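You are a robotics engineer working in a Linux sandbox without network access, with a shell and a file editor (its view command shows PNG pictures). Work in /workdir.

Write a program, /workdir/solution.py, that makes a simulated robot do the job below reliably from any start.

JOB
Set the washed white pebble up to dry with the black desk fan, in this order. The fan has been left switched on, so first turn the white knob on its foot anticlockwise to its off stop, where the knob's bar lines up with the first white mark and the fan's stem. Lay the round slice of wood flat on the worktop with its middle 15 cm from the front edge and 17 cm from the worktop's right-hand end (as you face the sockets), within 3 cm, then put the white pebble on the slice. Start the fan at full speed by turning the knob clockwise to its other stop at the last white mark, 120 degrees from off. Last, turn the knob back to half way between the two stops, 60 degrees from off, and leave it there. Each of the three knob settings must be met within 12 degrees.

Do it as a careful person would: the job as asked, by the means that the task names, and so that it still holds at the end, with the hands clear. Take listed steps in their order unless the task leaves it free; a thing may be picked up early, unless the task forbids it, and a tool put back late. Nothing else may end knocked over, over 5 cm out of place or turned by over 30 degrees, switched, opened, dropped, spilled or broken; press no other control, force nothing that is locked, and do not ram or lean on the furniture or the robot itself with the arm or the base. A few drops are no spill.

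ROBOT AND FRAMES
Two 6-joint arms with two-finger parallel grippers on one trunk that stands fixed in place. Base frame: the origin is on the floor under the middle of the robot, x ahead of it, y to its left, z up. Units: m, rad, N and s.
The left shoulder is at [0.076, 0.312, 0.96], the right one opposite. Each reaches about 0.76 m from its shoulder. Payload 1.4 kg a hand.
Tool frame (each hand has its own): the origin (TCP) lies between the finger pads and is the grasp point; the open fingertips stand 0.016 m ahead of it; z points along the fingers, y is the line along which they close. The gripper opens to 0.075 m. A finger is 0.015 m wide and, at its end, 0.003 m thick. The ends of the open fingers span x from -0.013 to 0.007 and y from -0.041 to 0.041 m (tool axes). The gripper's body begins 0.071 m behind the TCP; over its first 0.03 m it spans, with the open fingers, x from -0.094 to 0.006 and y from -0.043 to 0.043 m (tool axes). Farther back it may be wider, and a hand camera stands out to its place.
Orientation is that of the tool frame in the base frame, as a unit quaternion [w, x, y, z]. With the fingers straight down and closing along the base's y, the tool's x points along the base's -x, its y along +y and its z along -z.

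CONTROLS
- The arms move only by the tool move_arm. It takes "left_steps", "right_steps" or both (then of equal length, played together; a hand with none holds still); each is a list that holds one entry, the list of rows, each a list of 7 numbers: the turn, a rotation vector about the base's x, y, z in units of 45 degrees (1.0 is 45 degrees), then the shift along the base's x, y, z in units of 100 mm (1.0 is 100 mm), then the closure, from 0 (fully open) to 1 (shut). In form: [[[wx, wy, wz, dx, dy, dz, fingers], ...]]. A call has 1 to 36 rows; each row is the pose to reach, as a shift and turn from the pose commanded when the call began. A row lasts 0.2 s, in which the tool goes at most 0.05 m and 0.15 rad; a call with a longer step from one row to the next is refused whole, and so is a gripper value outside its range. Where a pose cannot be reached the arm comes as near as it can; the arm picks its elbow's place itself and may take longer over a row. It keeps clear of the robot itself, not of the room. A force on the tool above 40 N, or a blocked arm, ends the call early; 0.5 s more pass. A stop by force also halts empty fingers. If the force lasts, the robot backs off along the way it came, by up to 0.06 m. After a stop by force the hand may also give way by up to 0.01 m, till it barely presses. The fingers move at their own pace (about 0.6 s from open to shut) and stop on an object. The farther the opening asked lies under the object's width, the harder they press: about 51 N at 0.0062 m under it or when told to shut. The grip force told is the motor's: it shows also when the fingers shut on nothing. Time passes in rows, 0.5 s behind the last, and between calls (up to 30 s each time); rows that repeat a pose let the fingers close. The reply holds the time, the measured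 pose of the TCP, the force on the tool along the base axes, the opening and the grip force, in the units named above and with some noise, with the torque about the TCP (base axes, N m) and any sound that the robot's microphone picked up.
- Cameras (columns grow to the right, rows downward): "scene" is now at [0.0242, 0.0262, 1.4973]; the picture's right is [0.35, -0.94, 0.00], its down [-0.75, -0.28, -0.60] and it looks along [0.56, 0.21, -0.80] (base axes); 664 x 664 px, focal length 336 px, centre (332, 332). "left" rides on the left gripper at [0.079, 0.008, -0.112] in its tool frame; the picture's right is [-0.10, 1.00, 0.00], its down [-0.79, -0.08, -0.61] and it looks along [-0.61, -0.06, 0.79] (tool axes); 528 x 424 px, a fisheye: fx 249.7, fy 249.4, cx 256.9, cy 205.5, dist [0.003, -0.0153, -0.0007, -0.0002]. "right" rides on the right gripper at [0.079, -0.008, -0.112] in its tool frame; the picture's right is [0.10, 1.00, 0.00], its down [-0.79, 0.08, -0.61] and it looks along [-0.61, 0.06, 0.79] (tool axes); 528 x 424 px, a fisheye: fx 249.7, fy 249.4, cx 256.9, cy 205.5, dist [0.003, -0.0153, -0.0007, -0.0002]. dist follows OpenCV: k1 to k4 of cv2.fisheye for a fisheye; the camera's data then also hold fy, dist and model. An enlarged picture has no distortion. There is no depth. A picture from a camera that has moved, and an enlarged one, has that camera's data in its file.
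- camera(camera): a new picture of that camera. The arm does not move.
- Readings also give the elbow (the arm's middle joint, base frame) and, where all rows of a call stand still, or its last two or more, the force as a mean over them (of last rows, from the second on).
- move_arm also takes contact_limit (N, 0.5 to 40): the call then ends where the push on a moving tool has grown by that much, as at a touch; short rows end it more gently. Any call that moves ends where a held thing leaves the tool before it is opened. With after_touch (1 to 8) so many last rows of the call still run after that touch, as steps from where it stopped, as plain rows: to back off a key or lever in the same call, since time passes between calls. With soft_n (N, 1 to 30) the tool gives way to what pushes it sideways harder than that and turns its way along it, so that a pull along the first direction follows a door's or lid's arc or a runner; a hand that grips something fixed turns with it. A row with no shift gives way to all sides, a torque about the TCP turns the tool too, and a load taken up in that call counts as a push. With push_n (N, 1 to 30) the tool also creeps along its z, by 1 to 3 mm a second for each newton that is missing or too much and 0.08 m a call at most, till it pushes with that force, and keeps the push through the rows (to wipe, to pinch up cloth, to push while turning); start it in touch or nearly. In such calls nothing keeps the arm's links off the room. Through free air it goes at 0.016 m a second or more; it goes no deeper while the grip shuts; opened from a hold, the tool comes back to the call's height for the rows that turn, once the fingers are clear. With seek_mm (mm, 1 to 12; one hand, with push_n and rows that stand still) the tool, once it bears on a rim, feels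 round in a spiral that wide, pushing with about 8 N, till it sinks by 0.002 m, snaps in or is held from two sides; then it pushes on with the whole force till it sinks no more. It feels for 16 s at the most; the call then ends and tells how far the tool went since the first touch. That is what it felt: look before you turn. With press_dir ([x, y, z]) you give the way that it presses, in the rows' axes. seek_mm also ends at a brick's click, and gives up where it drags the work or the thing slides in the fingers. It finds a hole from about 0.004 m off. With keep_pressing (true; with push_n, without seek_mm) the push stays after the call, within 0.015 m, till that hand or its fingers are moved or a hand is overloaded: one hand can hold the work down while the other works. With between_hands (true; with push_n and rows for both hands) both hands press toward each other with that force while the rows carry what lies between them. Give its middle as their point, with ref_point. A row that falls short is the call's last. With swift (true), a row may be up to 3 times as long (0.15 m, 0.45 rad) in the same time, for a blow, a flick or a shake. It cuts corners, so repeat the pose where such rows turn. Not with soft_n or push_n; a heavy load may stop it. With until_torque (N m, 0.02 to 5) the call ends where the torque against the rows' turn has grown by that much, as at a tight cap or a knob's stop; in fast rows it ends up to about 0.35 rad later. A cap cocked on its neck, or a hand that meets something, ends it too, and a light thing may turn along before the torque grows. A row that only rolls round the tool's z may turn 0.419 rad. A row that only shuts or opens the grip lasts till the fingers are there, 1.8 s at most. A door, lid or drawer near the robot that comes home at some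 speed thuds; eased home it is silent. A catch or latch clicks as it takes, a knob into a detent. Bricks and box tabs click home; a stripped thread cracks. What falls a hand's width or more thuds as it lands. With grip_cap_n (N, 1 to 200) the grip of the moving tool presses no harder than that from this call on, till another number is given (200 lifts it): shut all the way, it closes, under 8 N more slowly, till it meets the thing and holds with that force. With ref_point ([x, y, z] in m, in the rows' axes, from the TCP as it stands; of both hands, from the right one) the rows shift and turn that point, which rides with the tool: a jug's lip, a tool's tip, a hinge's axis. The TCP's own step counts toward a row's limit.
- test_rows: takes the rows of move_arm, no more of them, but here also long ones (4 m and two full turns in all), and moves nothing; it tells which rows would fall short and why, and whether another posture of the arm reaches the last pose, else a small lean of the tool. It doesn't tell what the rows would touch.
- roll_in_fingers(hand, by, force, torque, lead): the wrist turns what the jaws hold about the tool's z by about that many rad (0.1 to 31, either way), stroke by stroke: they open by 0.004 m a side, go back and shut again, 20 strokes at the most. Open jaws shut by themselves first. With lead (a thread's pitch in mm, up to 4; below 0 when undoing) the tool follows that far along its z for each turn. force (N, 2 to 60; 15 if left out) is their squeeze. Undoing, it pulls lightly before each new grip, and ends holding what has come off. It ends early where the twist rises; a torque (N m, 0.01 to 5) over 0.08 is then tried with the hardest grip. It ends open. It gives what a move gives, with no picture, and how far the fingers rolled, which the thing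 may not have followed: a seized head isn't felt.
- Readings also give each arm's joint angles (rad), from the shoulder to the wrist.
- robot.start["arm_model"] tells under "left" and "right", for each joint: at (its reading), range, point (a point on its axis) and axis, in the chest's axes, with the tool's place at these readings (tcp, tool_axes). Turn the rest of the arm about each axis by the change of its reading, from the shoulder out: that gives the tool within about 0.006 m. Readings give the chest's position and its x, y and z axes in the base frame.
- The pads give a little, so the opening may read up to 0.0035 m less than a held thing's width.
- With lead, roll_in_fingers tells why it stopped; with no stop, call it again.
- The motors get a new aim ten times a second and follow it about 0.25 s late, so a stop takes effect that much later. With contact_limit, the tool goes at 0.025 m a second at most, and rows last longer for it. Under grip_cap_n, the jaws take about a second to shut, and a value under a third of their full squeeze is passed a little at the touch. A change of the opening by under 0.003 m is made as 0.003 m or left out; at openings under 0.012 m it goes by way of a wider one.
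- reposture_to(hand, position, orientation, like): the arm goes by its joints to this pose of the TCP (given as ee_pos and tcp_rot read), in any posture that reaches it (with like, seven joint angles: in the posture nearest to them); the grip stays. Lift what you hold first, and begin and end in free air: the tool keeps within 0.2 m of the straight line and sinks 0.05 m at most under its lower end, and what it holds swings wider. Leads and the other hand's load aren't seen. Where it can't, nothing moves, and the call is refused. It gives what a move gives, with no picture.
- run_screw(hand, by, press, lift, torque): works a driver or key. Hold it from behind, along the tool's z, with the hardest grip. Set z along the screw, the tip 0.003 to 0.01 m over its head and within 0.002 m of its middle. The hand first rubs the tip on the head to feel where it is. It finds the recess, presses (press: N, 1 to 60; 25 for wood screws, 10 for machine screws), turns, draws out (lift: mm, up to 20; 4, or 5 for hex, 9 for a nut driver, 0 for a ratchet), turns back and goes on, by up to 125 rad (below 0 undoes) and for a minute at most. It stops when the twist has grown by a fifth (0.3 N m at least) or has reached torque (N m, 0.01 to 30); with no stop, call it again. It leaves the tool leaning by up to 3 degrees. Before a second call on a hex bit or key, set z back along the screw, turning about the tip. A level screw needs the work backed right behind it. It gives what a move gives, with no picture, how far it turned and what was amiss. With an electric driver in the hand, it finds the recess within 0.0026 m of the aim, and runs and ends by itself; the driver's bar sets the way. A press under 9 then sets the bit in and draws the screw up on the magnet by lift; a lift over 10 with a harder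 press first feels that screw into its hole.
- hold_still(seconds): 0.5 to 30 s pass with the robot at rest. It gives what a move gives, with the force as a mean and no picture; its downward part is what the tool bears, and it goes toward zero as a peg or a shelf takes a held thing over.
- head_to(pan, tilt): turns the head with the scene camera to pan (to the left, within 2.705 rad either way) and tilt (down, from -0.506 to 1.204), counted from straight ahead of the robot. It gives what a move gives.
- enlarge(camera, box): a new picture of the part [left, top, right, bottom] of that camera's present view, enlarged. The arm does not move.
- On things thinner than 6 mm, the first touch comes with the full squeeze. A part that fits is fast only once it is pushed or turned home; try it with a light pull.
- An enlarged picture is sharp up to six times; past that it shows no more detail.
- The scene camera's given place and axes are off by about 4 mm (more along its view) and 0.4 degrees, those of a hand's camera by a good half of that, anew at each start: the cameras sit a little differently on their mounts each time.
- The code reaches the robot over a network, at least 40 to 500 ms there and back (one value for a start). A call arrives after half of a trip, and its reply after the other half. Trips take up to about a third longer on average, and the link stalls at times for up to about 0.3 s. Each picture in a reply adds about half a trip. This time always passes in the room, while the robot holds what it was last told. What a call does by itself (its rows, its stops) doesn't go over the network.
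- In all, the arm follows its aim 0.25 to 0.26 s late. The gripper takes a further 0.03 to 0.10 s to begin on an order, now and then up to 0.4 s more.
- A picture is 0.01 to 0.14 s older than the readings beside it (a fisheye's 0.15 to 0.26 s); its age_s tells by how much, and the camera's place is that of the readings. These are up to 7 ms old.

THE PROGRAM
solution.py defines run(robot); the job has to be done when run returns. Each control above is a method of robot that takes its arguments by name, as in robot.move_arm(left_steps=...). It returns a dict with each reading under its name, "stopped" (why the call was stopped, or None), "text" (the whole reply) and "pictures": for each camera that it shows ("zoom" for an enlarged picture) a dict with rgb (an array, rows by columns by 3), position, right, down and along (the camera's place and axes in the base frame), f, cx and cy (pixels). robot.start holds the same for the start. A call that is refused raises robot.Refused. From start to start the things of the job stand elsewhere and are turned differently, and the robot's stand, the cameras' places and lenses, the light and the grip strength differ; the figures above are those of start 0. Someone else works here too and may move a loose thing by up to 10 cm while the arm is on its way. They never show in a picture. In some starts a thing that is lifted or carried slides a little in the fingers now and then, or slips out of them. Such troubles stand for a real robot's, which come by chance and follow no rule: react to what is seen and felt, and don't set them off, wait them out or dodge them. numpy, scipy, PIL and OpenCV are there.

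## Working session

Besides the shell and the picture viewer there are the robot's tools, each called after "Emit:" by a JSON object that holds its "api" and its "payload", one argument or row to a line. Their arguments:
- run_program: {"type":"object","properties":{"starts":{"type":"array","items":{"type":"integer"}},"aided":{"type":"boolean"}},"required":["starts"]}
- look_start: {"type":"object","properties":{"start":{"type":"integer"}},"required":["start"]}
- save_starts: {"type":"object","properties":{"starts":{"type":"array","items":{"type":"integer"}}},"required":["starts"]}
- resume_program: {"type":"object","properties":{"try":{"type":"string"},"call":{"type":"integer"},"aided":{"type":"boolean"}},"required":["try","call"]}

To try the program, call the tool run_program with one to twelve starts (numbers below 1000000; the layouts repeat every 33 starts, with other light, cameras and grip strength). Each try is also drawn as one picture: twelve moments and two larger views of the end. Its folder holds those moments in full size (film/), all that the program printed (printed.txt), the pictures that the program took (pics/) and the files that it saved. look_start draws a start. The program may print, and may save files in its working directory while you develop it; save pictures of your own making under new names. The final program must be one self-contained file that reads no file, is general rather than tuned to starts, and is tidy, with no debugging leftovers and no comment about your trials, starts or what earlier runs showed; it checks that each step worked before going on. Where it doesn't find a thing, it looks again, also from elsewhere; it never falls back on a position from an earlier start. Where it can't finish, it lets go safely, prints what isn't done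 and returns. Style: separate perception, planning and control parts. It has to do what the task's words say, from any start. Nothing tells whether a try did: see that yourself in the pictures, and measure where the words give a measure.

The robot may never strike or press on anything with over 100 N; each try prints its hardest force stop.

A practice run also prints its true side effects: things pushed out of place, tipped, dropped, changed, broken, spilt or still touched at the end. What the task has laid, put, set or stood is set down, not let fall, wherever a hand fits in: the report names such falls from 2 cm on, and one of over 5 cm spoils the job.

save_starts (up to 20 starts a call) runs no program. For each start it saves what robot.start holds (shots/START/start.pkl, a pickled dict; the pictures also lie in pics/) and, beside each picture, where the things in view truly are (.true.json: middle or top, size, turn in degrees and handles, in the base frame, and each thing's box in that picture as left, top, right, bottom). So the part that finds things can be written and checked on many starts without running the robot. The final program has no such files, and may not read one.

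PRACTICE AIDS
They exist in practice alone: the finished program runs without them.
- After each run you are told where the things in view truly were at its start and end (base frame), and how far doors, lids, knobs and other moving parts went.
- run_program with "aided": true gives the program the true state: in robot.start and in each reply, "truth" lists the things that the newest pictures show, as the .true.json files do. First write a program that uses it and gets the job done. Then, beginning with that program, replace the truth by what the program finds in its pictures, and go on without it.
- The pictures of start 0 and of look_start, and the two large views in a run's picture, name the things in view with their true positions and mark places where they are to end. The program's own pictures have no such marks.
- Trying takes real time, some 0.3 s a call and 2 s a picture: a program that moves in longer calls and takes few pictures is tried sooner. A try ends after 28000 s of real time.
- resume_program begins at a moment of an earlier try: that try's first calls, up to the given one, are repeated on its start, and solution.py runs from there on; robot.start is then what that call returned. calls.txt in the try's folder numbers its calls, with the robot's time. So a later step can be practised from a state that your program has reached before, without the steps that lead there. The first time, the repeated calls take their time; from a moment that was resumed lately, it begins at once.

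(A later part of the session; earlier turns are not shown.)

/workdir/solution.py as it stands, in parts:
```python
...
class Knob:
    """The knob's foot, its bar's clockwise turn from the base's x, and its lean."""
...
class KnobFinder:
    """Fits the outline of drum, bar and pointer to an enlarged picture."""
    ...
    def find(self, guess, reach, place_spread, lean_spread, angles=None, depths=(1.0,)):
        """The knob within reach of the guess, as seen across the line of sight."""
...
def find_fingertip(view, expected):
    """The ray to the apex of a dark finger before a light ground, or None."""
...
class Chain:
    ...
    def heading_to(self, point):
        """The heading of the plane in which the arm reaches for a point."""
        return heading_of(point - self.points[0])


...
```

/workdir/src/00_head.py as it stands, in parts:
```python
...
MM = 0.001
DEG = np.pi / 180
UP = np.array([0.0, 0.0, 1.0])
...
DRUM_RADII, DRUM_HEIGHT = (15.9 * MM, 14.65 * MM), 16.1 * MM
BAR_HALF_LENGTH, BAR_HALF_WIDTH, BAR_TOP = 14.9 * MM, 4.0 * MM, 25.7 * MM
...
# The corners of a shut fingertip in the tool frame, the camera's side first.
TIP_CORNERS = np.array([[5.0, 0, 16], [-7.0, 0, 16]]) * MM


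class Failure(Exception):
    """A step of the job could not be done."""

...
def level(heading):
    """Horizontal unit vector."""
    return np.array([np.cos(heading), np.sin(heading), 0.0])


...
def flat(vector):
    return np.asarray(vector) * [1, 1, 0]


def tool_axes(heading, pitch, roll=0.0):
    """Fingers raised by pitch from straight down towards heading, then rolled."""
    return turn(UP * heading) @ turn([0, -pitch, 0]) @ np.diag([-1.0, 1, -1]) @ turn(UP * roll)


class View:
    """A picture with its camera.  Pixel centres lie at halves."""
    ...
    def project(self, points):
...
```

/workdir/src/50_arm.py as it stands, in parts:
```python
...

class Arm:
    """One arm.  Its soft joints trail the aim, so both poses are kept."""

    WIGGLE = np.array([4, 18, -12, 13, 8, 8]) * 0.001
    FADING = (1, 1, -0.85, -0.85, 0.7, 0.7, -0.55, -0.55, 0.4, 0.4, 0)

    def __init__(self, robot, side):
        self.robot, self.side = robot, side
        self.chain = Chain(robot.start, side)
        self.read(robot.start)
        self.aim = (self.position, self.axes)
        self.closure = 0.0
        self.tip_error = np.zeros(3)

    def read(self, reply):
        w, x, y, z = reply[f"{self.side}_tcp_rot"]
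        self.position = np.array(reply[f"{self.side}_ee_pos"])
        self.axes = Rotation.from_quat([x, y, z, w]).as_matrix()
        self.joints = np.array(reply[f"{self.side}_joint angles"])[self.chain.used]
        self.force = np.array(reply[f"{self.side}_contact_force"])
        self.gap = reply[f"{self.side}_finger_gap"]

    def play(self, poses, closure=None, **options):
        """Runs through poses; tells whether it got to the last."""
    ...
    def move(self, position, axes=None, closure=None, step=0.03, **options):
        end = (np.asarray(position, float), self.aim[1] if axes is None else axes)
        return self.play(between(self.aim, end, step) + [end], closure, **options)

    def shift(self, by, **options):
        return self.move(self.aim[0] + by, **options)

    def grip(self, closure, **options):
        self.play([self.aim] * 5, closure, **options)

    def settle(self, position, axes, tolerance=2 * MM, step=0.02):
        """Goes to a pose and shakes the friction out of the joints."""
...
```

View /workdir/view/a.jpg

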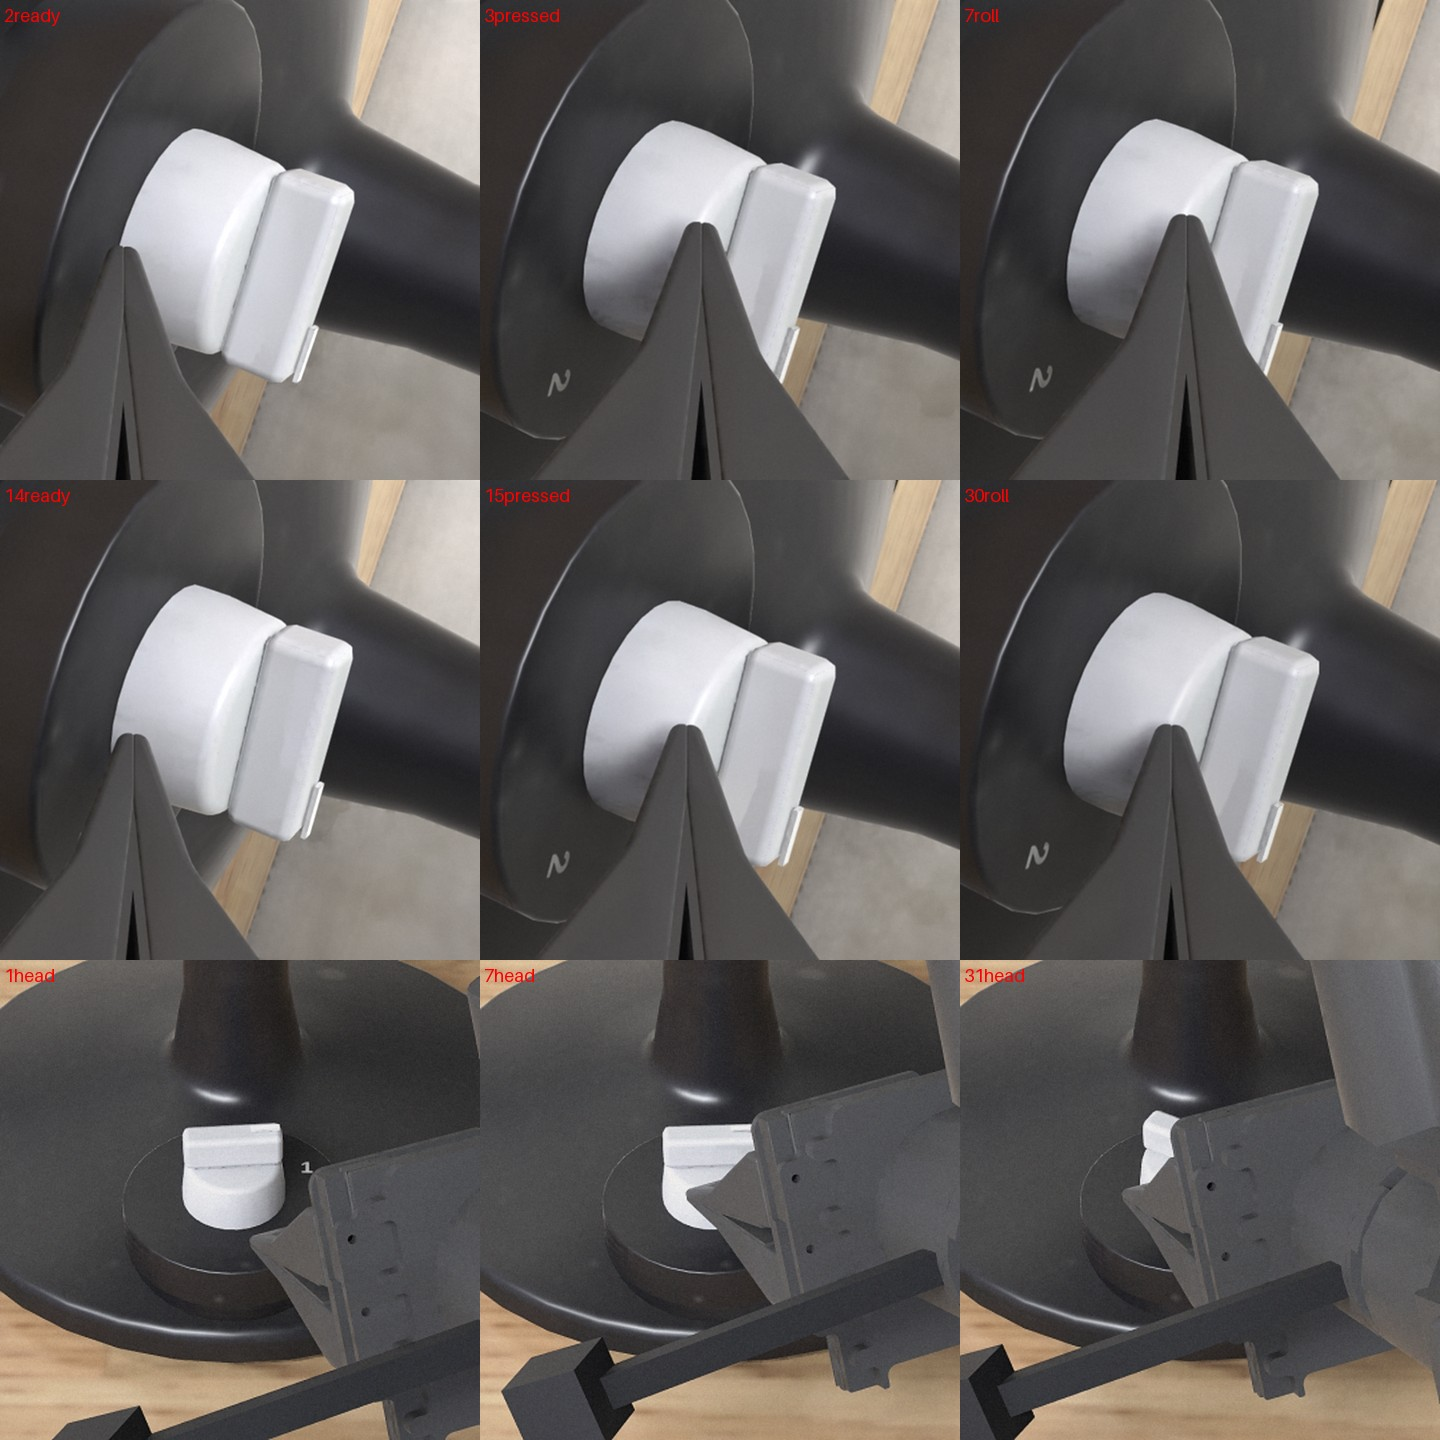

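```bash
cd /workdir && cat > src/42_stroke.py <<'EOF'
class Stroke:
    """One push on a half of the knob's bar, with the fingertip on the drum's shoulder.

    The tip is a narrow blade.  While its outer corner leads, that corner
    pushes, and the stroke ends before the blade lies flat across the knob's
    axis; otherwise the inner corner is kept well out along the bar.
    """

    def __init__(self, angle, sense, heading, corners):
        """sense: 1 is clockwise.  corners: the blade's left and right, from the TCP."""
        self.sense, self.corners = sense, corners
        flat_on = 90 * DEG - heading
        outer, inner = corners if sense > 0 else corners[::-1]
        if sense * (flat_on - angle) > 27 * DEG:
            self.anchor, self.lever, self.end = outer, 10.5 * MM, flat_on - sense * 18 * DEG
        else:
            self.anchor, self.lever, self.end = inner, 8.5 * MM, sense * np.inf

    @staticmethod
    def push(angle):
        return level(90 * DEG - angle)

    def place(self, foot, angle, gap, height):
        """The TCP for a tip that is gap short of the bar, at a height over the knob's foot."""
        along, push = -self.sense * level(-angle), self.push(angle)
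        blade = flat(np.linspace(*self.corners, 25) - self.anchor) + along * self.lever
        lead = (blade[blade @ along <= BAR_HALF_LENGTH] @ push).max()
        anchor = foot + along * self.lever - push * (lead + BAR_HALF_WIDTH + TIP_BULGE + gap)
        return anchor + UP * height - self.anchor


def give_under(force, heading):
    """How far the aim has to lie beyond the tool for a soft arm to push with a force."""
    along, across = level(heading), level(heading + 90 * DEG)
    return (1.5 * along * (force @ along) + 8.0 * across * (force @ across)) * MM


EOF
python - <<'EOF'
import re
p='/workdir/src/00_head.py'; s=open(p).read()
s=s.replace("TIP_CORNERS = np.array([[5.0, 0, 16], [-7.0, 0, 16]]) * MM\n","""TIP_CORNERS = np.array([[5.0, 0, 16], [-7.0, 0, 16]]) * MM
TIP_BULGE = 1.0 * MM
FINGER_OUTLINE = np.array([[9, -45, -70], [8, -22, -38], [6.5, -7, -4], [6, -3, 17],
                           [6, 3, 17], [6.5, 7, -4], [8, 22, -38], [9, 45, -70]]) * MM
""")
open(p,'w').write(s)
p='/workdir/src/50_arm.py'; s=open(p).read()
s=s.replace("""        self.tip_error = np.zeros(3)
""","""        self.tip_error = np.zeros(3)
        self.camera = View(robot.start["pictures"][side])
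        self.mount = (self.axes.T @ (self.camera.position - self.position), self.axes.T @ self.camera.axes)
""")
s=s.replace("""        self.gap = reply[f"{self.side}_finger_gap"]
""","""        self.gap = reply[f"{self.side}_finger_gap"]
        self.clicked = "click" in reply["text"]
""")
s=s.replace("""class Arm:
""","""def enlarge(robot, camera, view, point, half_width):
    \"\"\"An enlarged picture round a point; view is the camera's whole picture.\"\"\"
    half = np.round(half_width * view.size / view.size[0])
    centre = np.round(np.clip(view.project(point), half, view.size - half))
    box = [int(v) for v in np.r_[centre - half, centre + half]]
    return View(robot.enlarge(camera=camera, box=box)["pictures"]["zoom"])


class Arm:
""")
s=s.rstrip('\n')+'''

    def on_hand(self, points):
        """Where the hand camera sees points of the fingers."""
        return self.position + (points + self.tip_error) @ self.axes.T

    def peek(self, point, half_width):
        self.camera.position = self.position + self.axes @ self.mount[0]
        self.camera.axes = self.axes @ self.mount[1]
        return enlarge(self.robot, self.side, self.camera, point, half_width)

    def sight_fingertips(self):
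        """Measures how the hand camera sits on its mount, from the open and the shut fingers."""
        half_span = np.array([0, 39 * MM, 0])
        self.grip(0.0)
        rays = [self.ray_to_tip(TIP_CORNERS[0] + side * half_span) for side in (-1, 1)]
        self.grip(1.0)
        rays.append(self.ray_to_tip(TIP_CORNERS[0]))
        if any(ray is None for ray in rays):
            return False
        lengths = np.linalg.lstsq(np.column_stack([-rays[0], rays[1]]), 2 * half_span, rcond=None)[0]
        middle = (lengths[0] * rays[0] + lengths[1] * rays[1]) / 2
        error = self.mount[0] + rays[2] * (middle @ rays[2]) - TIP_CORNERS[0]
        if np.linalg.norm(error) > 10 * MM:
            return False
        self.tip_error = error
        return True

    def ray_to_tip(self, tip):
        expected = self.position + self.axes @ tip
        ray = find_fingertip(self.peek(expected, 44), expected)
        return None if ray is None else self.axes.T @ ray


'''
open(p,'w').write(s)
EOF
cat > src/60_knob.py <<'EOF'
class KnobTurner:
    """Walks the knob round with the shut fingertip of an arm, in strokes."""

    HOVER, SHOULDER, PRELOAD, GAP = 38 * MM, DRUM_HEIGHT + 2 * MM, 15 * MM, 3 * MM
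    STEP = 14 * DEG
    FORCES = (0.8, 4.5)

    def __init__(self, arm, knob):
        self.arm, self.knob = arm, knob
        self.heading = 11 * DEG
        self.axes = tool_axes(self.heading, 60 * DEG, 90 * DEG)
        self.outside = knob.foot - level(self.heading + 8 * DEG) * 0.17 + UP * 0.11

    def approach(self):
        """Brings the fingertip up to the knob and finds the knob from there."""
        self.arm.move(self.outside, self.axes, closure=1.0)
        tip = self.knob.foot - level(self.heading + 25 * DEG) * 40 * MM + UP * self.HOVER
        self.arm.settle(tip - self.axes @ TIP_CORNERS.mean(0), self.axes, tolerance=5 * MM)
        seen = self.finder().find(self.knob, 18 * MM, [10 * MM] * 3, 4 * DEG, depths=(0.9, 0.95, 1, 1.05, 1.1))
        if seen.support < 0.5:
            raise Failure("the hand camera does not find the knob")
        self.knob = seen

    def withdraw(self):
        self.arm.move(self.arm.aim[0] - level(self.heading) * 0.05)
        self.arm.move(self.outside)

    def finder(self):
        view = self.arm.peek(self.knob.foot + UP * 12 * MM, 50)
        return KnobFinder(view, view.project(self.arm.on_hand(FINGER_OUTLINE)))

    def look(self):
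        seen = self.finder().find(self.knob, 5 * MM, np.array([1, 2, 1.5]) * MM, 0.5 * DEG)
        if seen.support > 0.5:
            self.knob = seen

    def stroke(self, goal):
        """Sets the tip down behind the bar, pushes towards the goal and lifts it again."""
        arm = self.arm
        sense = 1 if goal > self.knob.angle else -1
        plan = Stroke(self.knob.angle, sense, self.heading, (TIP_CORNERS + arm.tip_error) @ self.axes.T)

        def behind_bar(height):
            return plan.place(self.knob.foot, self.knob.angle, self.GAP, height)

        for _ in range(3):
            arm.settle(behind_bar(self.HOVER), self.axes, tolerance=4 * MM)
            self.look()
            miss = flat(behind_bar(self.HOVER) - arm.position)
            if np.linalg.norm(miss) < 1.5 * MM:
                break
        slack = flat(arm.aim[0] - arm.position)
        pressed = self.SHOULDER - self.PRELOAD
        arm.move(behind_bar(pressed) + slack, step=6 * MM)
        if arm.position[2] < behind_bar(BAR_TOP - 2 * MM)[2]:
            self.push(plan, min(goal, plan.end) if sense > 0 else max(goal, plan.end), pressed, slack)
            arm.move(behind_bar(pressed) + slack, step=4 * MM)
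        arm.move(behind_bar(self.HOVER + 10 * MM) + slack, step=10 * MM)
        self.look()

    def push(self, plan, goal, height, slack):
        """Follows the bar's arc in steps, with more force where the knob does not follow."""
        force, most = self.FORCES
        heading = self.arm.chain.heading_to(self.knob.foot)
        for _ in range(20):
            before = self.knob.angle
            left = plan.sense * (goal - before)
            if left < 3 * DEG or force > most:
                return
            step = min(self.STEP, left)
            angle = before + plan.sense * step
            give = give_under(force * plan.push(angle), heading)
            if not self.arm.move(plan.place(self.knob.foot, angle, 0, height) + slack + give, step=2 * MM):
                return
            self.look()
            if plan.sense * (self.knob.angle - before) < step / 3:
                force += 0.7
            else:
                force = max(force - 0.35, self.FORCES[0])


EOF
cat > dev/log.py <<'EOF'


# ---- practice-only logging
import pickle as _pk
np.set_printoptions(precision=1, suppress=True, linewidth=200)
_SH = []; _TR = {}; _LOG = open('log.txt', 'w', buffering=1)
def _log(*a): print(*a, file=_LOG)
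class _Spy:
    def __init__(s, r): s._r = r; s.start = r.start; s.Refused = r.Refused; s._note(r.start)
    def _note(s, r):
        for t in r.get('truth', []): _TR[t['name']] = t
    def __getattr__(s, n):
        def f(**k):
            r = getattr(s._r, n)(**k); s._note(r)
            for c, p in r['pictures'].items():
                _SH.append(dict(p, cam=k.get('camera'), truth=r.get('truth'))); _log(f'  pic {len(_SH)-1} {n} {k.get("camera")}')
            ex = [l for l in r['text'].split('\n') if l.startswith(('heard', 'stopped')) or 'out of reach' in l or 'slip' in l or 'left the' in l]
            if ex: _log('  !!', ex)
            return r
        return f
def _wrap(cls, name, after):
    old = getattr(cls, name)
    def new(s, *a, **k):
        r = old(s, *a, **k); after(s, r, *a, **k); return r
    setattr(cls, name, new)
def _dial(): return _TR.get('desk fan speed dial', {}).get('now')
_wrap(Arm, 'play', lambda s, r, *a, **k: _log('  mv', s.side[0], s.position / MM, 'lag', (s.aim[0] - s.position) / MM, 'F', s.force, 'gap', s.gap, 'dial', _dial()))
_wrap(Arm, 'sight_fingertips', lambda s, r: _log('TIP', r, s.tip_error / MM))
def _kl(s, r, *a):
    t = s.arm.on_hand(TIP_CORNERS) - s.knob.foot; e, n = level(-s.knob.angle), Stroke.push(s.knob.angle)
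    _log('KNOB seen %.0f %.2f true' % (s.knob.angle / DEG, s.knob.support), _dial(), 'foot', s.knob.foot / MM, 'a', t @ e / MM, 'b', t @ n / MM, 'h %.1f' % (t[:, 2].mean() / MM))
_wrap(KnobTurner, 'look', _kl); _wrap(KnobTurner, 'approach', _kl)
_wrap(KnobTurner, 'stroke', lambda s, r, g: (_log('STROKE done', round(g / DEG), _dial()), print('stroke to', round(g / DEG), 'seen', round(s.knob.angle / DEG), 'true', _dial())))
_run = run
def run(robot):
    try: _run(_Spy(robot))
    finally: _pk.dump(_SH, open('shots.pkl', 'wb'))
EOF
cat > dev/e6.py <<'EOF'
def run(robot):
    A=Arm(robot,'right')
    T={t['name']:t for t in robot.start['truth']}
    robot.head_to(pan=0,tilt=0.8)
    r=robot.camera(camera='scene'); sv=View(r['pictures']['scene'])
    K=np.array({t['name']:t for t in r['truth']}['desk fan speed dial']['pivot'])
    A.shift([0,0,0.09])
    A.move(A.aim[0]+[0.03,0,0.10],tool_axes(0,30*DEG))
    A.move([0.45,-0.36,1.12],tool_axes(-25*DEG,65*DEG))
    A.sight_fingertips()
    enlarge(robot,'scene',sv,K+[-0.17,0.06,-0.036],130)
    enlarge(robot,'scene',sv,K,28)
    KT=KnobTurner(A,Knob(K,85*DEG,np.zeros(2)))
    KT.approach()
    for goal in (-4,118,58):
        for i in range(4):
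            KT.stroke(goal*DEG)
            if abs(KT.knob.angle/DEG-goal)<8: break
    KT.withdraw()
    enlarge(robot,'scene',sv,K,28)
EOF
cat src/*.py dev/e6.py dev/log.py > solution.py; cd /tmp && python -c "import sys; sys.path.insert(0,'/workdir'); import solution"
```

```text
(no output)
```

Emit:
{"api": "run_program", "payload": {
  "starts": [0],
  "aided": true
}}

```text
start 0: the program ran to its end; ended at 366 s after 218 calls; force stops 0; side effects: none; picture: runs/011_start0/film.png
truly, at the start (base frame, m): desk fan speed dial middle [0.663, 0.02, 0.957], turned to 85.0 degrees (shut 0.0, open 120.0); wood plaque middle [0.418, 0.189, 0.916], turned 130.0 degrees; spot before the fan top [0.448, 0.02, 0.91], turned 0.0 degrees; white quartz pebble middle [0.564, 0.219, 0.926], turned 96.0 degrees; measuring jug middle [0.478, 0.46, 0.982], turned -90.0 degrees; kettle switch middle [0.621, 0.423, 0.948], turned to 0.0 degrees (shut 0.0, open 14.0)
truly, at the end (base frame, m): desk fan speed dial middle [0.663, 0.02, 0.957], turned to 119.6 degrees (shut 0.0, open 120.0); wood plaque middle [0.418, 0.189, 0.916], turned 130.0 degrees; spot before the fan top [0.448, 0.02, 0.91], turned 0.0 degrees; white quartz pebble middle [0.564, 0.219, 0.926], turned 96.0 degrees; desk fan vanes middle [0.692, 0.02, 1.175], turned to 938168.6 degrees (shut 0.0, open 180.0); desk fan middle [0.733, 0.02, 1.109], turned -90.0 degrees; measuring jug middle [0.478, 0.46, 0.982], turned -90.0 degrees; kettle switch middle [0.621, 0.423, 0.948], turned to 0.0 degrees (shut 0.0, open 14.0); desk fan cord middle [0.868, 0.147, 0.934]
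truly, parts that move: desk fan speed dial turns from 0 (shut) to 120 (open) degrees: 85 at the start, -0 to 120 on the way, 119.6 at the end; kettle switch turns from 0 (shut) to 14 (open) degrees: 0 at the start, 0 to 0 on the way, 0 at the end; desk fan vanes turns from 0 (shut) to 180 (open) degrees: 55.8 at the start, 55.8 to 938169 on the way, 938169 at the end; fan socket switch turns from -7 (shut) to 7 (open) degrees: 7 at the start, 7 to 7 on the way, 7 at the end; kettle socket switch turns from -7 (shut) to 7 (open) degrees: 7 at the start, 7 to 7 on the way, 7 at the end
stroke to -4 seen -1 true 0.3
stroke to 118 seen 33 true 33.7
stroke to 118 seen 88 true 92.8
stroke to 118 seen 97 true 119.8
stroke to 118 seen 97 true 119.4
stroke to 58 seen 118 true 120.0
stroke to 58 seen 117 true 119.5
stroke to 58 seen 117 true 119.3
stroke to 58 seen 115 true 119.4
```

```bash
cd /workdir && grep -v "  pic" runs/011_start0/log.txt | cut -c1-150
```

```text
  mv r [ 396.6 -296.9  965.9] lag [0.3 0.2 8.2] F [-0.1  0.7 -1.9] gap 0.075 dial 85.0
  mv r [ 426.7 -298.  1072.7] lag [0.2 1.3 1.4] F [3.5 0.  2.4] gap 0.075 dial 85.0
  mv r [ 450.5 -359.3 1118.7] lag [-0.5 -0.7  1.3] F [2.9 1.4 1.3] gap 0.075 dial 85.0
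  mv r [ 450.4 -359.3 1118.6] lag [-0.4 -0.7  1.4] F [1.8 0.4 2. ] gap 0.075 dial 85.0
  mv r [ 450.3 -359.4 1118.7] lag [-0.3 -0.6  1.3] F [0.5 0.2 1.8] gap 0.0 dial 85.0
TIP True [ 0.9 -1.6 -1.1]
  mv r [ 503.3  -40.2 1060.2] lag [-1.   4.9 -4.2] F [0.2 0.7 2. ] gap 0.0 dial 85.0
  mv r [615.6  -5.3 986.9] lag [1.2 0.1 5.1] F [-1.3 -0.7 -1.4] gap 0.0 dial 85.0
  mv r [616.7  -4.8 990.8] lag [ 1.  -0.3  4.8] F [-6.6 -3.9 -2.5] gap 0.0 dial 85.0
KNOB seen 80 0.88 true 85.0 foot [663.3  16.4 943.5] a [ 6.9 18.9] b [-37.7 -37.4] h 38.3
  mv r [645.6  -0.6 989.5] lag [ 0.4 -0.8  0.8] F [-1.9 -0.5 -0.3] gap 0.0 dial 85.0
KNOB seen 82 0.89 true 85.0 foot [664.1  15.4 944. ] a [ 6.7 18.7] b [-8.8 -8.2] h 36.7
  mv r [646.4  -0.9 987.5] lag [-0.  -1.4  3.3] F [-5.5 -2.7 -1.9] gap 0.0 dial 85.0
KNOB seen 82 0.88 true 85.0 foot [664.4  15.  944.1] a [ 6.7 18.7] b [-8.3 -7.6] h 34.6
  mv r [646.   -3.  985.9] lag [0.5 0.3 5. ] F [-4.1 -1.2 -2.7] gap 0.0 dial 85.0
  mv r [647.7  -2.3 992.9] lag [-0.8 -0.2  1.4] F [-0.5 -0.3 -1. ] gap 0.0 dial 85.0
KNOB seen 82 0.87 true 85.0 foot [664.5  15.2 944. ] a [ 8.5 20.5] b [-7.3 -6.5] h 40.1
  mv r [646.1  -1.9 968.2] lag [ -0.3  -0.7 -12.3] F [0.4 0.2 1.3] gap 0.0 dial 84.6
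  mv r [652.   -2.6 967.8] lag [  0.8  -0.2 -11.9] F [-6.5 -3.7  0.2] gap 0.0 dial 69.4
KNOB seen 65 0.79 true 69.3 foot [664.4  15.  943.5] a [ 7.9 19.6] b [-5.4 -8.2] h 15.7
  !! ['heard: click']
  mv r [653.8  -2.5 967.8] lag [  1.    1.2 -12.4] F [-13.5  -4.8   0.8] gap 0.0 dial 56.5
KNOB seen 54 0.78 true 55.7 foot [664.8  14.9 943.3] a [ 7.4 18.3] b [ -5.5 -10.6] h 15.9
  mv r [656.   -1.2 968.1] lag [  0.4   1.2 -12.9] F [-6.9 -3.   1.1] gap 0.0 dial 39.0
KNOB seen 38 0.74 true 39.0 foot [663.9  15.8 943.8] a [ 7.8 16.8] b [ -5.1 -13.1] h 15.8
  mv r [658.9   2.1 968. ] lag [ -1.8   1.4 -12.3] F [-6.5 -4.1  1.2] gap 0.0 dial 14.6
KNOB seen 12 0.75 true 14.6 foot [662.8  17.5 944.3] a [ 8.4 13. ] b [ -5.6 -16.7] h 15.2
  !! ['heard: click']
  mv r [660.8   4.6 968.7] lag [ -3.1   5.3 -12.5] F [-2.5 -2.4  0.9] gap 0.0 dial -0.0
KNOB seen -2 0.80 true -0.0 foot [663.   17.8 944.2] a [ 8.6 10.4] b [ -5.4 -17.3] h 16.0
  mv r [662.5   1.7 968.3] lag [ -2.3   0.2 -12.2] F [1.3 1.  1.6] gap 0.0 dial -0.0
  mv r [660.    1.3 983.3] lag [ 0.2  0.6 17.7] F [ 0.9  0.6 -2.4] gap 0.0 dial 0.3
KNOB seen -1 0.73 true 0.3 foot [663.9  15.1 945.6] a [6.6 8.6] b [ -6.  -17.9] h 28.6
STROKE done -4 0.3
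  mv r [642.   -3.3 988.6] lag [0.8 2.1 3.8] F [-3.5 -2.3 -1. ] gap 0.0 dial 0.3
  mv r [644.7  -0.9 995.7] lag [-1.3  1.2 -0.6] F [-0.2 -0.3 -0.4] gap 0.0 dial 0.3
KNOB seen -2 0.69 true 0.3 foot [662.7  17.2 944.7] a [-7.6 -5.6] b [ -9.7 -21.5] h 42.2
  mv r [643.2  -1.2 989.2] lag [-1.5  2.   2.3] F [-3.6 -2.  -1.2] gap 0.0 dial 0.3
KNOB seen -1 0.70 true 0.3 foot [662.6  16.9 944.8] a [-8.9 -6.9] b [ -9.8 -21.6] h 35.6
  mv r [642.3  -0.2 991.1] lag [-0.8  0.7  0.5] F [1.9 0.8 0.9] gap 0.0 dial 0.3
KNOB seen -2 0.71 true 0.3 foot [662.5  17.5 944.8] a [-9.7 -7.7] b [ -9.4 -21.2] h 37.5
  mv r [642.    0.4 967.7] lag [ -1.3   1.4 -11. ] F [-2.1 -2.   3. ] gap 0.0 dial 0.2
  mv r [641.1   2.2 967.5] lag [ -3.1  10.  -10.8] F [-7.6 -5.9  1.9] gap 0.0 dial 0.4
KNOB seen -1 0.73 true 0.4 foot [662.7  19.2 943.1] a [-10.7  -9. ] b [ -9.  -20.8] h 15.8
  mv r [641.    3.2 967.2] lag [ -4.1  14.8 -12.2] F [-10.1  -8.2   2.4] gap 0.0 dial 0.5
KNOB seen -1 0.73 true 0.5 foot [663.   19.7 942.8] a [-11.1  -9.5] b [ -8.7 -20.6] h 15.8
  mv r [640.8   3.8 967.4] lag [ -5.   18.8 -12.7] F [-10.3  -8.3   2.3] gap 0.0 dial 1.3
KNOB seen -1 0.73 true 1.3 foot [662.8  20.2 942.6] a [-10.9  -9.3] b [ -8.9 -20.8] h 16.2
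  mv r [640.8   4.6 967.3] lag [ -6.5  22.6 -12.9] F [-11.6 -10.    2.1] gap 0.0 dial 1.5
KNOB seen -1 0.75 true 1.5 foot [663.   20.8 942.5] a [-11.   -9.6] b [ -9.  -20.9] h 16.1
  mv r [633.   24.6 965.5] lag [  0.2   7.2 -11.1] F [-7.  -4.   1.6] gap 0.0 dial 36.2
KNOB seen 35 0.71 true 36.2 foot [663.5  18.8 943. ] a [-23.8 -15.3] b [-0.1 -8.6] h 13.8
  mv r [639.2  26.6 958.6] lag [ 3.6 -3.  -3.7] F [-6.3 -2.8  0.4] gap 0.0 dial 36.9
KNOB seen 36 0.58 true 36.9 foot [663.4  16.  943.9] a [-22.  -13.1] b [ 7.2 -1. ] h 5.9
  mv r [639.4  27.  959.2] lag [ 4.  -5.  -3.4] F [-6.7 -3.1 -0.1] gap 0.0 dial 36.9
KNOB seen 36 0.58 true 36.9 foot [663.3  15.6 943.9] a [-22.3 -13.4] b [ 8.  -0.1] h 6.5
  mv r [636.3  16.7 953.1] lag [ 2.3 -8.7  2.7] F [ 7.8  5.6 -1.1] gap 0.0 dial 33.7
  mv r [637.1  11.5 986.9] lag [ 1.5 -3.5 13.8] F [ 0.2  1.5 -2.4] gap 0.0 dial 33.7
KNOB seen 33 0.74 true 33.7 foot [663.8  15.2 945.4] a [-16.   -7.6] b [ -5.2 -13.7] h 32.5
STROKE done 118 33.7
  mv r [639.1   7.4 987.2] lag [ 0.8 -1.2  5. ] F [-1.4  0.  -0.5] gap 0.0 dial 33.7
  mv r [639.7   4.7 991.7] lag [0.8 0.6 3.9] F [-0.4 -0.2 -1.3] gap 0.0 dial 33.7
KNOB seen 34 0.69 true 33.7 foot [663.4  16.1 944.9] a [-9.1 -0.6] b [-10.  -18.6] h 37.9
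  mv r [639.5   6.8 990.5] lag [0.  0.3 1.2] F [-1.  -0.5 -0.4] gap 0.0 dial 33.7
KNOB seen 34 0.70 true 33.7 foot [662.6  17.5 944.8] a [-8.9 -0.5] b [ -9.  -17.5] h 37.0
  mv r [639.5   7.7 989.6] lag [-0.8  0.8  1.9] F [-3.4 -2.4 -1.4] gap 0.0 dial 33.7
KNOB seen 33 0.71 true 33.7 foot [662.2  18.3 944.7] a [-8.7 -0.3] b [ -8.7 -17.3] h 36.0
  mv r [638.3   9.5 967.5] lag [ -0.8   0.6 -10.9] F [0.3 0.5 3.4] gap 0.0 dial 34.6
  !! ['heard: click']
  mv r [637.8  17.1 966.8] lag [  2.3   0.2 -10.2] F [-8.6 -5.2  1.1] gap 0.0 dial 62.0
KNOB seen 57 0.74 true 62.0 foot [663.8  17.2 943.2] a [-15.1  -3.9] b [ -8.5 -12.8] h 14.9
  mv r [638.9  21.7 967.3] lag [  4.9  -4.3 -12.2] F [-7.5 -2.6  0.9] gap 0.0 dial 89.4
KNOB seen 84 0.94 true 89.4 foot [665.7  14.6 942.9] a [-17.1  -5.2] b [-14.5 -13.2] h 15.7
  mv r [639.   22.2 967.2] lag [  5.1  -5.4 -12.4] F [-8.3 -2.4  1.7] gap 0.0 dial 92.7
  mv r [642.5  19.6 987.2] lag [ 1.6 -2.8 12.5] F [-0.2 -0.5 -2.2] gap 0.0 dial 92.8
KNOB seen 88 0.94 true 92.8 foot [664.8  14.9 944.9] a [-13.4  -1.5] b [-11.3  -9.4] h 33.3
STROKE done 118 92.8
  mv r [642.6  27.1 992.4] lag [ 0.8 -0.4 -0.7] F [6.  2.5 1.2] gap 0.0 dial 92.8
KNOB seen 91 0.84 true 92.8 foot [664.6  17.1 943.3] a [-17.8  -6.1] b [-11.6  -9.1] h 40.3
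  mv r [643.4  29.2 989.9] lag [0.3 0.3 0.2] F [-7.  -4.2 -2.7] gap 0.0 dial 92.8
KNOB seen 87 0.94 true 92.8 foot [663.8  17.  944.2] a [-20.7  -8.8] b [-8.5 -6.9] h 36.8
  mv r [643.4  29.8 968. ] lag [ -0.8  -0.8 -11.9] F [-0.6 -0.8  2.8] gap 0.0 dial 93.3
  mv r [649.1  30.2 967.9] lag [  1.3  -3.  -11.8] F [-7.1 -2.5 -0.2] gap 0.0 dial 97.8
KNOB seen 86 0.93 true 97.9 foot [664.   15.4 944.4] a [-23.2 -11.3] b [-2.3 -0.8] h 15.1
  !! ['heard: click']
  mv r [651.7  27.4 968.2] lag [  1.1  -4.4 -12. ] F [-6.5 -1.7  0.3] gap 0.0 dial 120.0
KNOB seen 106 0.90 true 120.0 foot [664.5  15.2 944.3] a [-19.1  -8.5] b [-7.5 -2. ] h 15.4
  mv r [652.8  28.6 968.1] lag [  2.9  -5.8 -11.9] F [-7.1 -3.5  0.2] gap 0.0 dial 120.0
KNOB seen 92 0.91 true 120.0 foot [664.5  15.1 944.2] a [-21.7 -10. ] b [-1.4  1.3] h 15.4
  mv r [653.   28.6 968.2] lag [  2.7  -8.  -12.1] F [-6.4 -1.9 -0.1] gap 0.0 dial 120.0
KNOB seen 107 0.88 true 120.0 foot [664.7  14.8 944.4] a [-20.9 -10.4] b [-7.3 -1.6] h 15.3
  mv r [653.1  28.5 968.2] lag [  4.2  -8.1 -11.9] F [-6.9 -2.7 -0.3] gap 0.0 dial 120.0
KNOB seen 107 0.88 true 120.0 foot [664.8  14.5 944.4] a [-21.3 -10.7] b [-7.3 -1.6] h 15.3
  mv r [653.7  28.8 968.2] lag [  6.4 -12.5 -11.9] F [-7.5 -2.7  0.8] gap 0.0 dial 120.0
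KNOB seen 89 0.93 true 120.0 foot [664.8  14.5 944.4] a [-22.9 -11.2] b [-0.1  2.4] h 15.3
  mv r [653.8  28.8 968.3] lag [  5.3 -12.9 -12. ] F [-5.3 -0.3  1.1] gap 0.0 dial 120.0
KNOB seen 88 0.94 true 120.0 foot [664.8  14.4 944.5] a [-23.  -11.2] b [0.6 2.7] h 15.3
  mv r [653.9  28.6 968.3] lag [  7.2 -15.1 -11.9] F [-5.5  0.2  1.1] gap 0.0 dial 120.0
KNOB seen 88 0.95 true 120.0 foot [664.7  14.  944.6] a [-23.3 -11.5] b [0.7 2.9] h 15.1
  mv r [654.1  28.4 968.3] lag [  9.4 -18.2 -11.8] F [-5.4 -0.3  1.7] gap 0.0 dial 120.0
KNOB seen 87 0.96 true 120.0 foot [664.7  13.8 944.9] a [-23.4 -11.6] b [1.  3.2] h 14.8
  mv r [650.2  31.  968.4] lag [ -6.6  -5.1 -11.6] F [5.7 2.6 1.7] gap 0.0 dial 119.1
  mv r [643.7  27.  986.8] lag [-0.1 -1.1 14.9] F [-0.2  0.1 -2.6] gap 0.0 dial 119.8
KNOB seen 97 0.96 true 119.8 foot [663.4  17.8 945.2] a [-16.1  -4.7] b [-11.1  -7.4] h 32.6
STROKE done 118 119.8
  mv r [643.3  32.2 992.5] lag [ 0.1 -1.3 -0.5] F [9.  4.7 1.6] gap 0.0 dial 119.9
KNOB seen 118 0.96 true 119.9 foot [663.6  16.6 945.5] a [-16.4  -7.1] b [-19.7 -12.1] h 38.2
  mv r [648.1  31.  991. ] lag [-0.6  0.6  1.3] F [7.8 4.2 1.9] gap 0.0 dial 119.9
KNOB seen 133 0.94 true 119.9 foot [663.7  16.4 945.5] a [-13.4  -6.2] b [-18.9  -9.2] h 36.7
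  mv r [650.2  32.9 992.1] lag [ 0.3 -1.1  0.2] F [-6.5 -3.2 -2.1] gap 0.0 dial 119.9
KNOB seen 110 0.93 true 119.9 foot [664.1  16.5 945.3] a [-22.  -11.7] b [-11.2  -5.1] h 38.0
  mv r [648.2  31.8 968.2] lag [ -1.5  -2.  -11. ] F [0.7 0.3 2.5] gap 0.0 dial 120.0
  mv r [652.2  28.5 968.5] lag [  1.8  -3.9 -11.3] F [-8.  -3.7 -0.4] gap 0.0 dial 120.0
KNOB seen 91 0.89 true 120.0 foot [664.1  15.3 944.8] a [-21.4  -9.7] b [-1.5  1.1] h 15.1
  mv r [652.4  28.3 968.5] lag [  1.7  -7.4 -11.8] F [-2.   0.7  1.6] gap 0.0 dial 120.0
KNOB seen 91 0.89 true 120.0 foot [664.2  15.  944.8] a [-21.6  -9.9] b [-1.3  1.2] h 15.1
  mv r [652.7  28.  968.5] lag [  3.8 -10.3 -11.8] F [-3.7 -0.1  0.6] gap 0.0 dial 120.0
KNOB seen 105 0.88 true 120.0 foot [664.5  14.7 944.7] a [-20.7 -10. ] b [-6.8 -1.3] h 15.2
  mv r [653.1  27.9 968. ] lag [  5.3 -10.9 -11.4] F [-8.5 -3.   1.7] gap 0.0 dial 120.0
KNOB seen 90 0.90 true 120.0 foot [664.5  14.3 944.7] a [-22.1 -10.4] b [-0.7  1.9] h 14.6
  mv r [653.1  27.8 968.3] lag [  4.6 -12.1 -11.7] F [-2.9  1.7  2.3] gap 0.0 dial 120.0
KNOB seen 106 0.88 true 120.0 foot [664.8  14.3 944.8] a [-20.9 -10.4] b [-7.1 -1.4] h 14.9
  mv r [653.2  27.8 968.3] lag [  6.8 -13.1 -11.6] F [-6.  -2.6  0.4] gap 0.0 dial 120.0
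KNOB seen 89 0.92 true 120.0 foot [664.7  14.1 944.7] a [-22.3 -10.6] b [-0.4  2. ] h 15.0
  mv r [653.2  27.6 969. ] lag [  5.7 -13.4 -12.4] F [2.8 4.4 1.8] gap 0.0 dial 120.0
KNOB seen 105 0.89 true 120.0 foot [664.7  13.9 944.8] a [-21.3 -10.7] b [-6.8 -1.2] h 15.7
  mv r [653.5  27.7 968.5] lag [  7.8 -15.3 -11.9] F [-8.8 -2.7  0.4] gap 0.0 dial 120.0
KNOB seen 87 0.94 true 120.0 foot [664.6  13.8 944.6] a [-22.6 -10.8] b [0.4 2.6] h 15.2
  mv r [653.4  27.8 968.6] lag [  6.2 -14.8 -12.1] F [-2.9 -0.3  1.1] gap 0.0 dial 120.0
KNOB seen 87 0.93 true 120.0 foot [664.6  13.8 944.7] a [-22.7 -10.9] b [0.4 2.6] h 15.2
  mv r [653.6  27.6 968.6] lag [  8.3 -17.4 -12. ] F [-3.2  1.8  2.3] gap 0.0 dial 120.0
KNOB seen 87 0.94 true 120.0 foot [664.6  13.7 944.9] a [-22.7 -10.9] b [0.6 2.8] h 15.1
  mv r [649.5  29.3 968.4] lag [ -6.   -5.  -11.6] F [5.7 3.  0. ] gap 0.0 dial 118.9
  mv r [643.6  25.1 985.2] lag [-0.1 -0.8 16.5] F [ 0.6 -0.3 -2.8] gap 0.0 dial 119.4
KNOB seen 97 0.95 true 119.4 foot [663.6  17.3 945.3] a [-14.7  -3.3] b [-11.3  -7.6] h 30.8
STROKE done 118 119.4
  mv r [640.5   2.5 987.6] lag [ 1.5 -0.6  4.5] F [2.6 0.8 0.1] gap 0.0 dial 119.6
  mv r [642.2   1.9 991.5] lag [ 0.8 -0.4  3.8] F [3.8 2.3 0.7] gap 0.0 dial 119.7
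KNOB seen 114 0.85 true 119.7 foot [664.3  15.1 944.5] a [ 9.2 19.1] b [-8.4 -1.6] h 38.2
  mv r [638.3   4.  987.5] lag [0.6 0.1 3.8] F [-0.6 -0.5  0. ] gap 0.0 dial 119.8
KNOB seen 112 0.83 true 119.8 foot [663.   17.8 944.1] a [10.5 20.6] b [-10.9  -4.5] h 34.5
  mv r [636.8   5.6 986.1] lag [1.1 0.6 4.8] F [ 1.3 -0.1 -1.4] gap 0.0 dial 119.8
  mv r [638.    7.1 992.5] lag [ 0.8 -0.5  1.8] F [ 4.8  3.  -0.1] gap 0.0 dial 119.9
KNOB seen 114 0.86 true 119.9 foot [663.4  17.3 944.4] a [ 7.8 17.7] b [-12.7  -5.9] h 39.2
  mv r [638.5   6.6 964.9] lag [ 0.3 -0.8 -8.6] F [-1.5 -1.2  1.3] gap 0.0 dial 120.0
  mv r [639.8   4.6 965. ] lag [ 7.7 -6.1 -8.7] F [-11.7  -4.9   1.6] gap 0.0 dial 120.0
KNOB seen 110 0.83 true 120.0 foot [665.5  14.6 943.2] a [ 6.9 17.1] b [-13.5  -7.1] h 13.0
  mv r [640.6   3.8 965.1] lag [ 11.8 -10.5 -10. ] F [-11.6  -4.    2.9] gap 0.0 dial 120.0
KNOB seen 110 0.82 true 120.0 foot [665.9  13.7 943.2] a [ 6.5 16.5] b [-13.5  -6.9] h 13.0
  mv r [640.9   3.5 965.2] lag [ 14.2 -13.5 -10.1] F [-14.1  -4.9   2.2] gap 0.0 dial 120.0
KNOB seen 111 0.84 true 120.0 foot [666.1  13.6 943.1] a [ 6.8 16.7] b [-13.5  -6.7] h 13.1
  mv r [640.8   3.  965.2] lag [ 16.7 -15.6 -10.2] F [-16.6  -5.7   3.7] gap 0.0 dial 120.0
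KNOB seen 110 0.83 true 120.0 foot [666.4  13.2 943.3] a [ 6.8 16.7] b [-14.1  -7.2] h 12.9
  mv r [641.1   2.7 965.3] lag [ 19.  -18.  -10.2] F [-16.7  -4.9   3. ] gap 0.0 dial 120.0
KNOB seen 111 0.85 true 120.0 foot [666.6  13.3 942.9] a [ 7.1 16.8] b [-13.9  -7. ] h 13.3
  mv r [641.4   2.4 965.5] lag [ 21.  -20.1 -10.7] F [-17.3  -4.6   3.1] gap 0.0 dial 119.8
KNOB seen 110 0.85 true 119.8 foot [666.8  13.  943.2] a [ 7.  16.7] b [-14.  -7.] h 13.2
  mv r [639.6   5.  965.3] lag [  3.3  -4.5 -10.3] F [-2.3 -0.6  4.5] gap 0.0 dial 120.0
  mv r [642.2   3.4 986.5] lag [ 0.7 -2.9 13.4] F [ 1.   1.  -1.8] gap 0.0 dial 120.0
KNOB seen 118 0.80 true 120.0 foot [665.6  14.8 944. ] a [ 9.  18.2] b [-9.9 -2.2] h 33.4
STROKE done 58 120.0
  mv r [640.6  12.9 992.8] lag [ 0.   0.1 -2. ] F [-1.  -0.9 -0.1] gap 0.0 dial 120.0
KNOB seen 114 0.88 true 120.0 foot [663.5  18.  943.9] a [ 2.1 12. ] b [-12.3  -5.5] h 40.1
  mv r [638.   15.1 988.8] lag [0.9 0.2 1.9] F [-1.  -1.8 -1.7] gap 0.0 dial 120.0
KNOB seen 112 0.92 true 120.0 foot [663.2  17.9 944.4] a [ 0.5 10.6] b [-15.4  -8.8] h 35.6
  mv r [639.9  15.5 968. ] lag [ -0.2  -0.5 -11.8] F [1.3 1.1 3.2] gap 0.0 dial 120.0
  mv r [644.5  14.3 968. ] lag [  2.7  -5.1 -11.8] F [-5.9 -1.3  1.4] gap 0.0 dial 118.9
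KNOB seen 111 0.82 true 118.9 foot [664.9  14.7 943.5] a [-4.   6.2] b [-11.8  -5.4] h 15.9
  mv r [645.4  15.  968.2] lag [  5.9 -11.4 -12.8] F [-5.9 -1.   1. ] gap 0.0 dial 118.9
KNOB seen 116 0.95 true 118.9 foot [666.1  13.6 942.9] a [-4.4  4.9] b [-13.4  -5.9] h 16.7
  mv r [645.9  15.  968.1] lag [  8.4 -15.5 -13.3] F [-6.9 -1.4  1.2] gap 0.0 dial 118.9
KNOB seen 117 0.96 true 118.9 foot [666.7  13.2 942.7] a [-4.6  4.5] b [-14.   -6.2] h 16.9
  mv r [646.6  15.3 968.3] lag [ 10.7 -19.2 -13.8] F [-10.8  -0.9   0.9] gap 0.0 dial 119.3
KNOB seen 118 0.95 true 119.2 foot [666.8  12.7 942.6] a [-5.5  3.4] b [-14.1  -6.1] h 17.1
  mv r [647.1  15.5 968.3] lag [ 12.7 -23.  -13.8] F [-8.8 -0.8  1.1] gap 0.0 dial 119.4
KNOB seen 118 0.96 true 119.3 foot [667.   12.7 942.9] a [-6.   2.8] b [-14.  -6.] h 16.8
  mv r [647.9  16.3 968.4] lag [ 14.5 -26.6 -13.6] F [-9.7 -1.3  0.8] gap 0.0 dial 119.9
KNOB seen 118 0.96 true 119.9 foot [667.1  12.3 943. ] a [-7.3  1.4] b [-14.2  -6. ] h 16.8
  mv r [646.8  19.7 968.2] lag [ -3.8  -9.  -13.3] F [4.5 2.6 2.5] gap 0.0 dial 120.0
  mv r [640.8  13.3 984.5] lag [ 2.2 -2.6 15.3] F [-0.3  0.9 -2.5] gap 0.0 dial 119.5
KNOB seen 117 0.85 true 119.5 foot [665.7  14.8 944.1] a [ 0.6 10. ] b [-15.9  -8.4] h 31.4
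STROKE done 58 119.5
  mv r [640.1  13.3 985.1] lag [ 0.7 -0.5  5.8] F [-0.1 -0.6 -2. ] gap 0.0 dial 119.6
  mv r [640.7  12.5 988.9] lag [ 0.6 -0.1  6. ] F [4.5 3.  0.2] gap 0.0 dial 119.7
KNOB seen 113 0.91 true 119.7 foot [664.4  16.3 944.4] a [ 1.2 11.1] b [-13.6  -6.9] h 35.6
  mv r [640.7  14.3 968.2] lag [ -0.2  -1.  -11.9] F [0.4 0.2 2.9] gap 0.0 dial 120.0
  mv r [644.8  14.7 967.8] lag [  3.2  -7.4 -11.5] F [-6.3 -1.9 -0.2] gap 0.0 dial 119.1
KNOB seen 117 0.95 true 119.1 foot [665.8  14.  943.1] a [-3.5  5.9] b [-13.2  -5.7] h 16.2
  mv r [645.8  15.1 967.9] lag [  5.5 -12.8 -12.9] F [-6.7 -1.5  0.7] gap 0.0 dial 119.2
KNOB seen 118 0.95 true 119.2 foot [666.3  13.4 942.7] a [-4.5  4.6] b [-13.5  -5.8] h 16.7
  mv r [646.   14.8 968.1] lag [  8.2 -16.  -13.5] F [-5.1  0.3  0.9] gap 0.0 dial 119.1
KNOB seen 117 0.94 true 119.1 foot [666.8  13.1 942.7] a [-4.6  4.5] b [-13.9  -6.1] h 16.8
  mv r [646.6  15.5 968. ] lag [ 10.5 -19.9 -13.4] F [-8.4 -1.1  0.7] gap 0.0 dial 119.3
KNOB seen 117 0.95 true 119.3 foot [666.9  12.5 942.4] a [-6.  3.] b [-14.2  -6.3] h 17.0
  mv r [647.1  15.8 968.1] lag [ 12.5 -23.7 -13.8] F [-9.7 -0.8  1.8] gap 0.0 dial 119.4
KNOB seen 118 0.96 true 119.4 foot [667.1  12.6 942.9] a [-6.3  2.6] b [-14.2  -6.2] h 16.7
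  mv r [647.9  16.2 968.3] lag [ 14.3 -26.9 -13.5] F [-9.9 -0.9  0.7] gap 0.0 dial 119.9
KNOB seen 118 0.95 true 119.9 foot [666.9  12.4 942.8] a [-7.3  1.4] b [-13.9  -5.7] h 17.0
  mv r [646.9  18.8 968.2] lag [ -4.4  -8.4 -13.5] F [3.7 1.8 0.7] gap 0.0 dial 119.8
  mv r [642.   13.8 983.2] lag [ 0.5 -3.4 16.4] F [-0.2 -0.4 -2.1] gap 0.0 dial 119.3
KNOB seen 117 0.84 true 119.3 foot [665.7  15.  944.1] a [-0.2  9.2] b [-14.9  -7.4] h 30.1
STROKE done 58 119.3
  mv r [640.   13.2 982.5] lag [ 0.7 -0.2  8.4] F [ 2.  -0.3  0.1] gap 0.0 dial 119.5
  mv r [640.6  13.2 990.3] lag [ 0.6 -0.4  6.4] F [-1.3 -0.4 -1.7] gap 0.0 dial 119.6
KNOB seen 114 0.94 true 119.6 foot [664.2  15.8 944.6] a [ 0.2 10. ] b [-14.1  -7.2] h 36.8
  mv r [640.1  13.6 968.4] lag [  0.1  -0.9 -12. ] F [0.2 0.4 2.2] gap 0.0 dial 120.0
  mv r [644.4  14.  967.9] lag [  3.3  -7.4 -11.5] F [-5.6 -1.4  1.5] gap 0.0 dial 119.6
KNOB seen 117 0.94 true 119.5 foot [666.   14.4 942.9] a [-2.2  7.1] b [-13.3  -5.7] h 16.5
  mv r [645.6  14.9 967.8] lag [  5.8 -12.4 -13. ] F [-8.3 -2.5  0.6] gap 0.0 dial 119.4
KNOB seen 118 0.93 true 119.4 foot [666.4  13.4 942.8] a [-4.2  4.9] b [-13.8  -6. ] h 16.5
  mv r [646.   14.9 967.9] lag [  8.2 -16.3 -13.2] F [-5.8 -0.3  1.9] gap 0.0 dial 119.2
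KNOB seen 118 0.95 true 119.2 foot [666.8  13.3 942.6] a [-4.4  4.7] b [-14.   -6.1] h 16.7
  mv r [646.9  15.4 968.3] lag [ 10.2 -19.9 -13.8] F [-5.5  0.5  2. ] gap 0.0 dial 119.3
KNOB seen 118 0.95 true 119.3 foot [666.8  13.  942.7] a [-5.5  3.4] b [-13.8  -5.7] h 17.0
  mv r [647.2  15.3 968.4] lag [ 12.3 -23.1 -13.8] F [-8.  -0.5  1.4] gap 0.0 dial 119.3
KNOB seen 118 0.95 true 119.3 foot [667.   12.4 942.8] a [-6.   2.8] b [-14.1  -5.9] h 17.0
  mv r [647.6  15.6 968.3] lag [ 14.5 -26.9 -13.7] F [-9.   0.   1.2] gap 0.0 dial 119.4
KNOB seen 118 0.96 true 119.4 foot [667.   12.2 942.9] a [-6.8  1.9] b [-14.1  -5.9] h 16.8
  mv r [646.8  18.5 968. ] lag [ -4.2  -8.5 -13.2] F [5.5 2.6 1.9] gap 0.0 dial 119.6
  mv r [640.9  12.6 987.1] lag [ 1.7 -2.6 12.6] F [ 3.9  2.2 -1.5] gap 0.0 dial 119.4
KNOB seen 115 0.91 true 119.4 foot [665.3  15.  944.3] a [ 0.5 10.1] b [-15.1  -8. ] h 33.8
STROKE done 58 119.4
  mv r [594.    1.3 990.8] lag [-0.5 -0.8  8.9] F [5.5 2.7 0.7] gap 0.0 dial 119.5
  mv r [ 505.1  -30.5 1056.9] lag [-2.8 -4.8 -0.9] F [2.6 1.6 0.7] gap 0.0 dial 119.5
```

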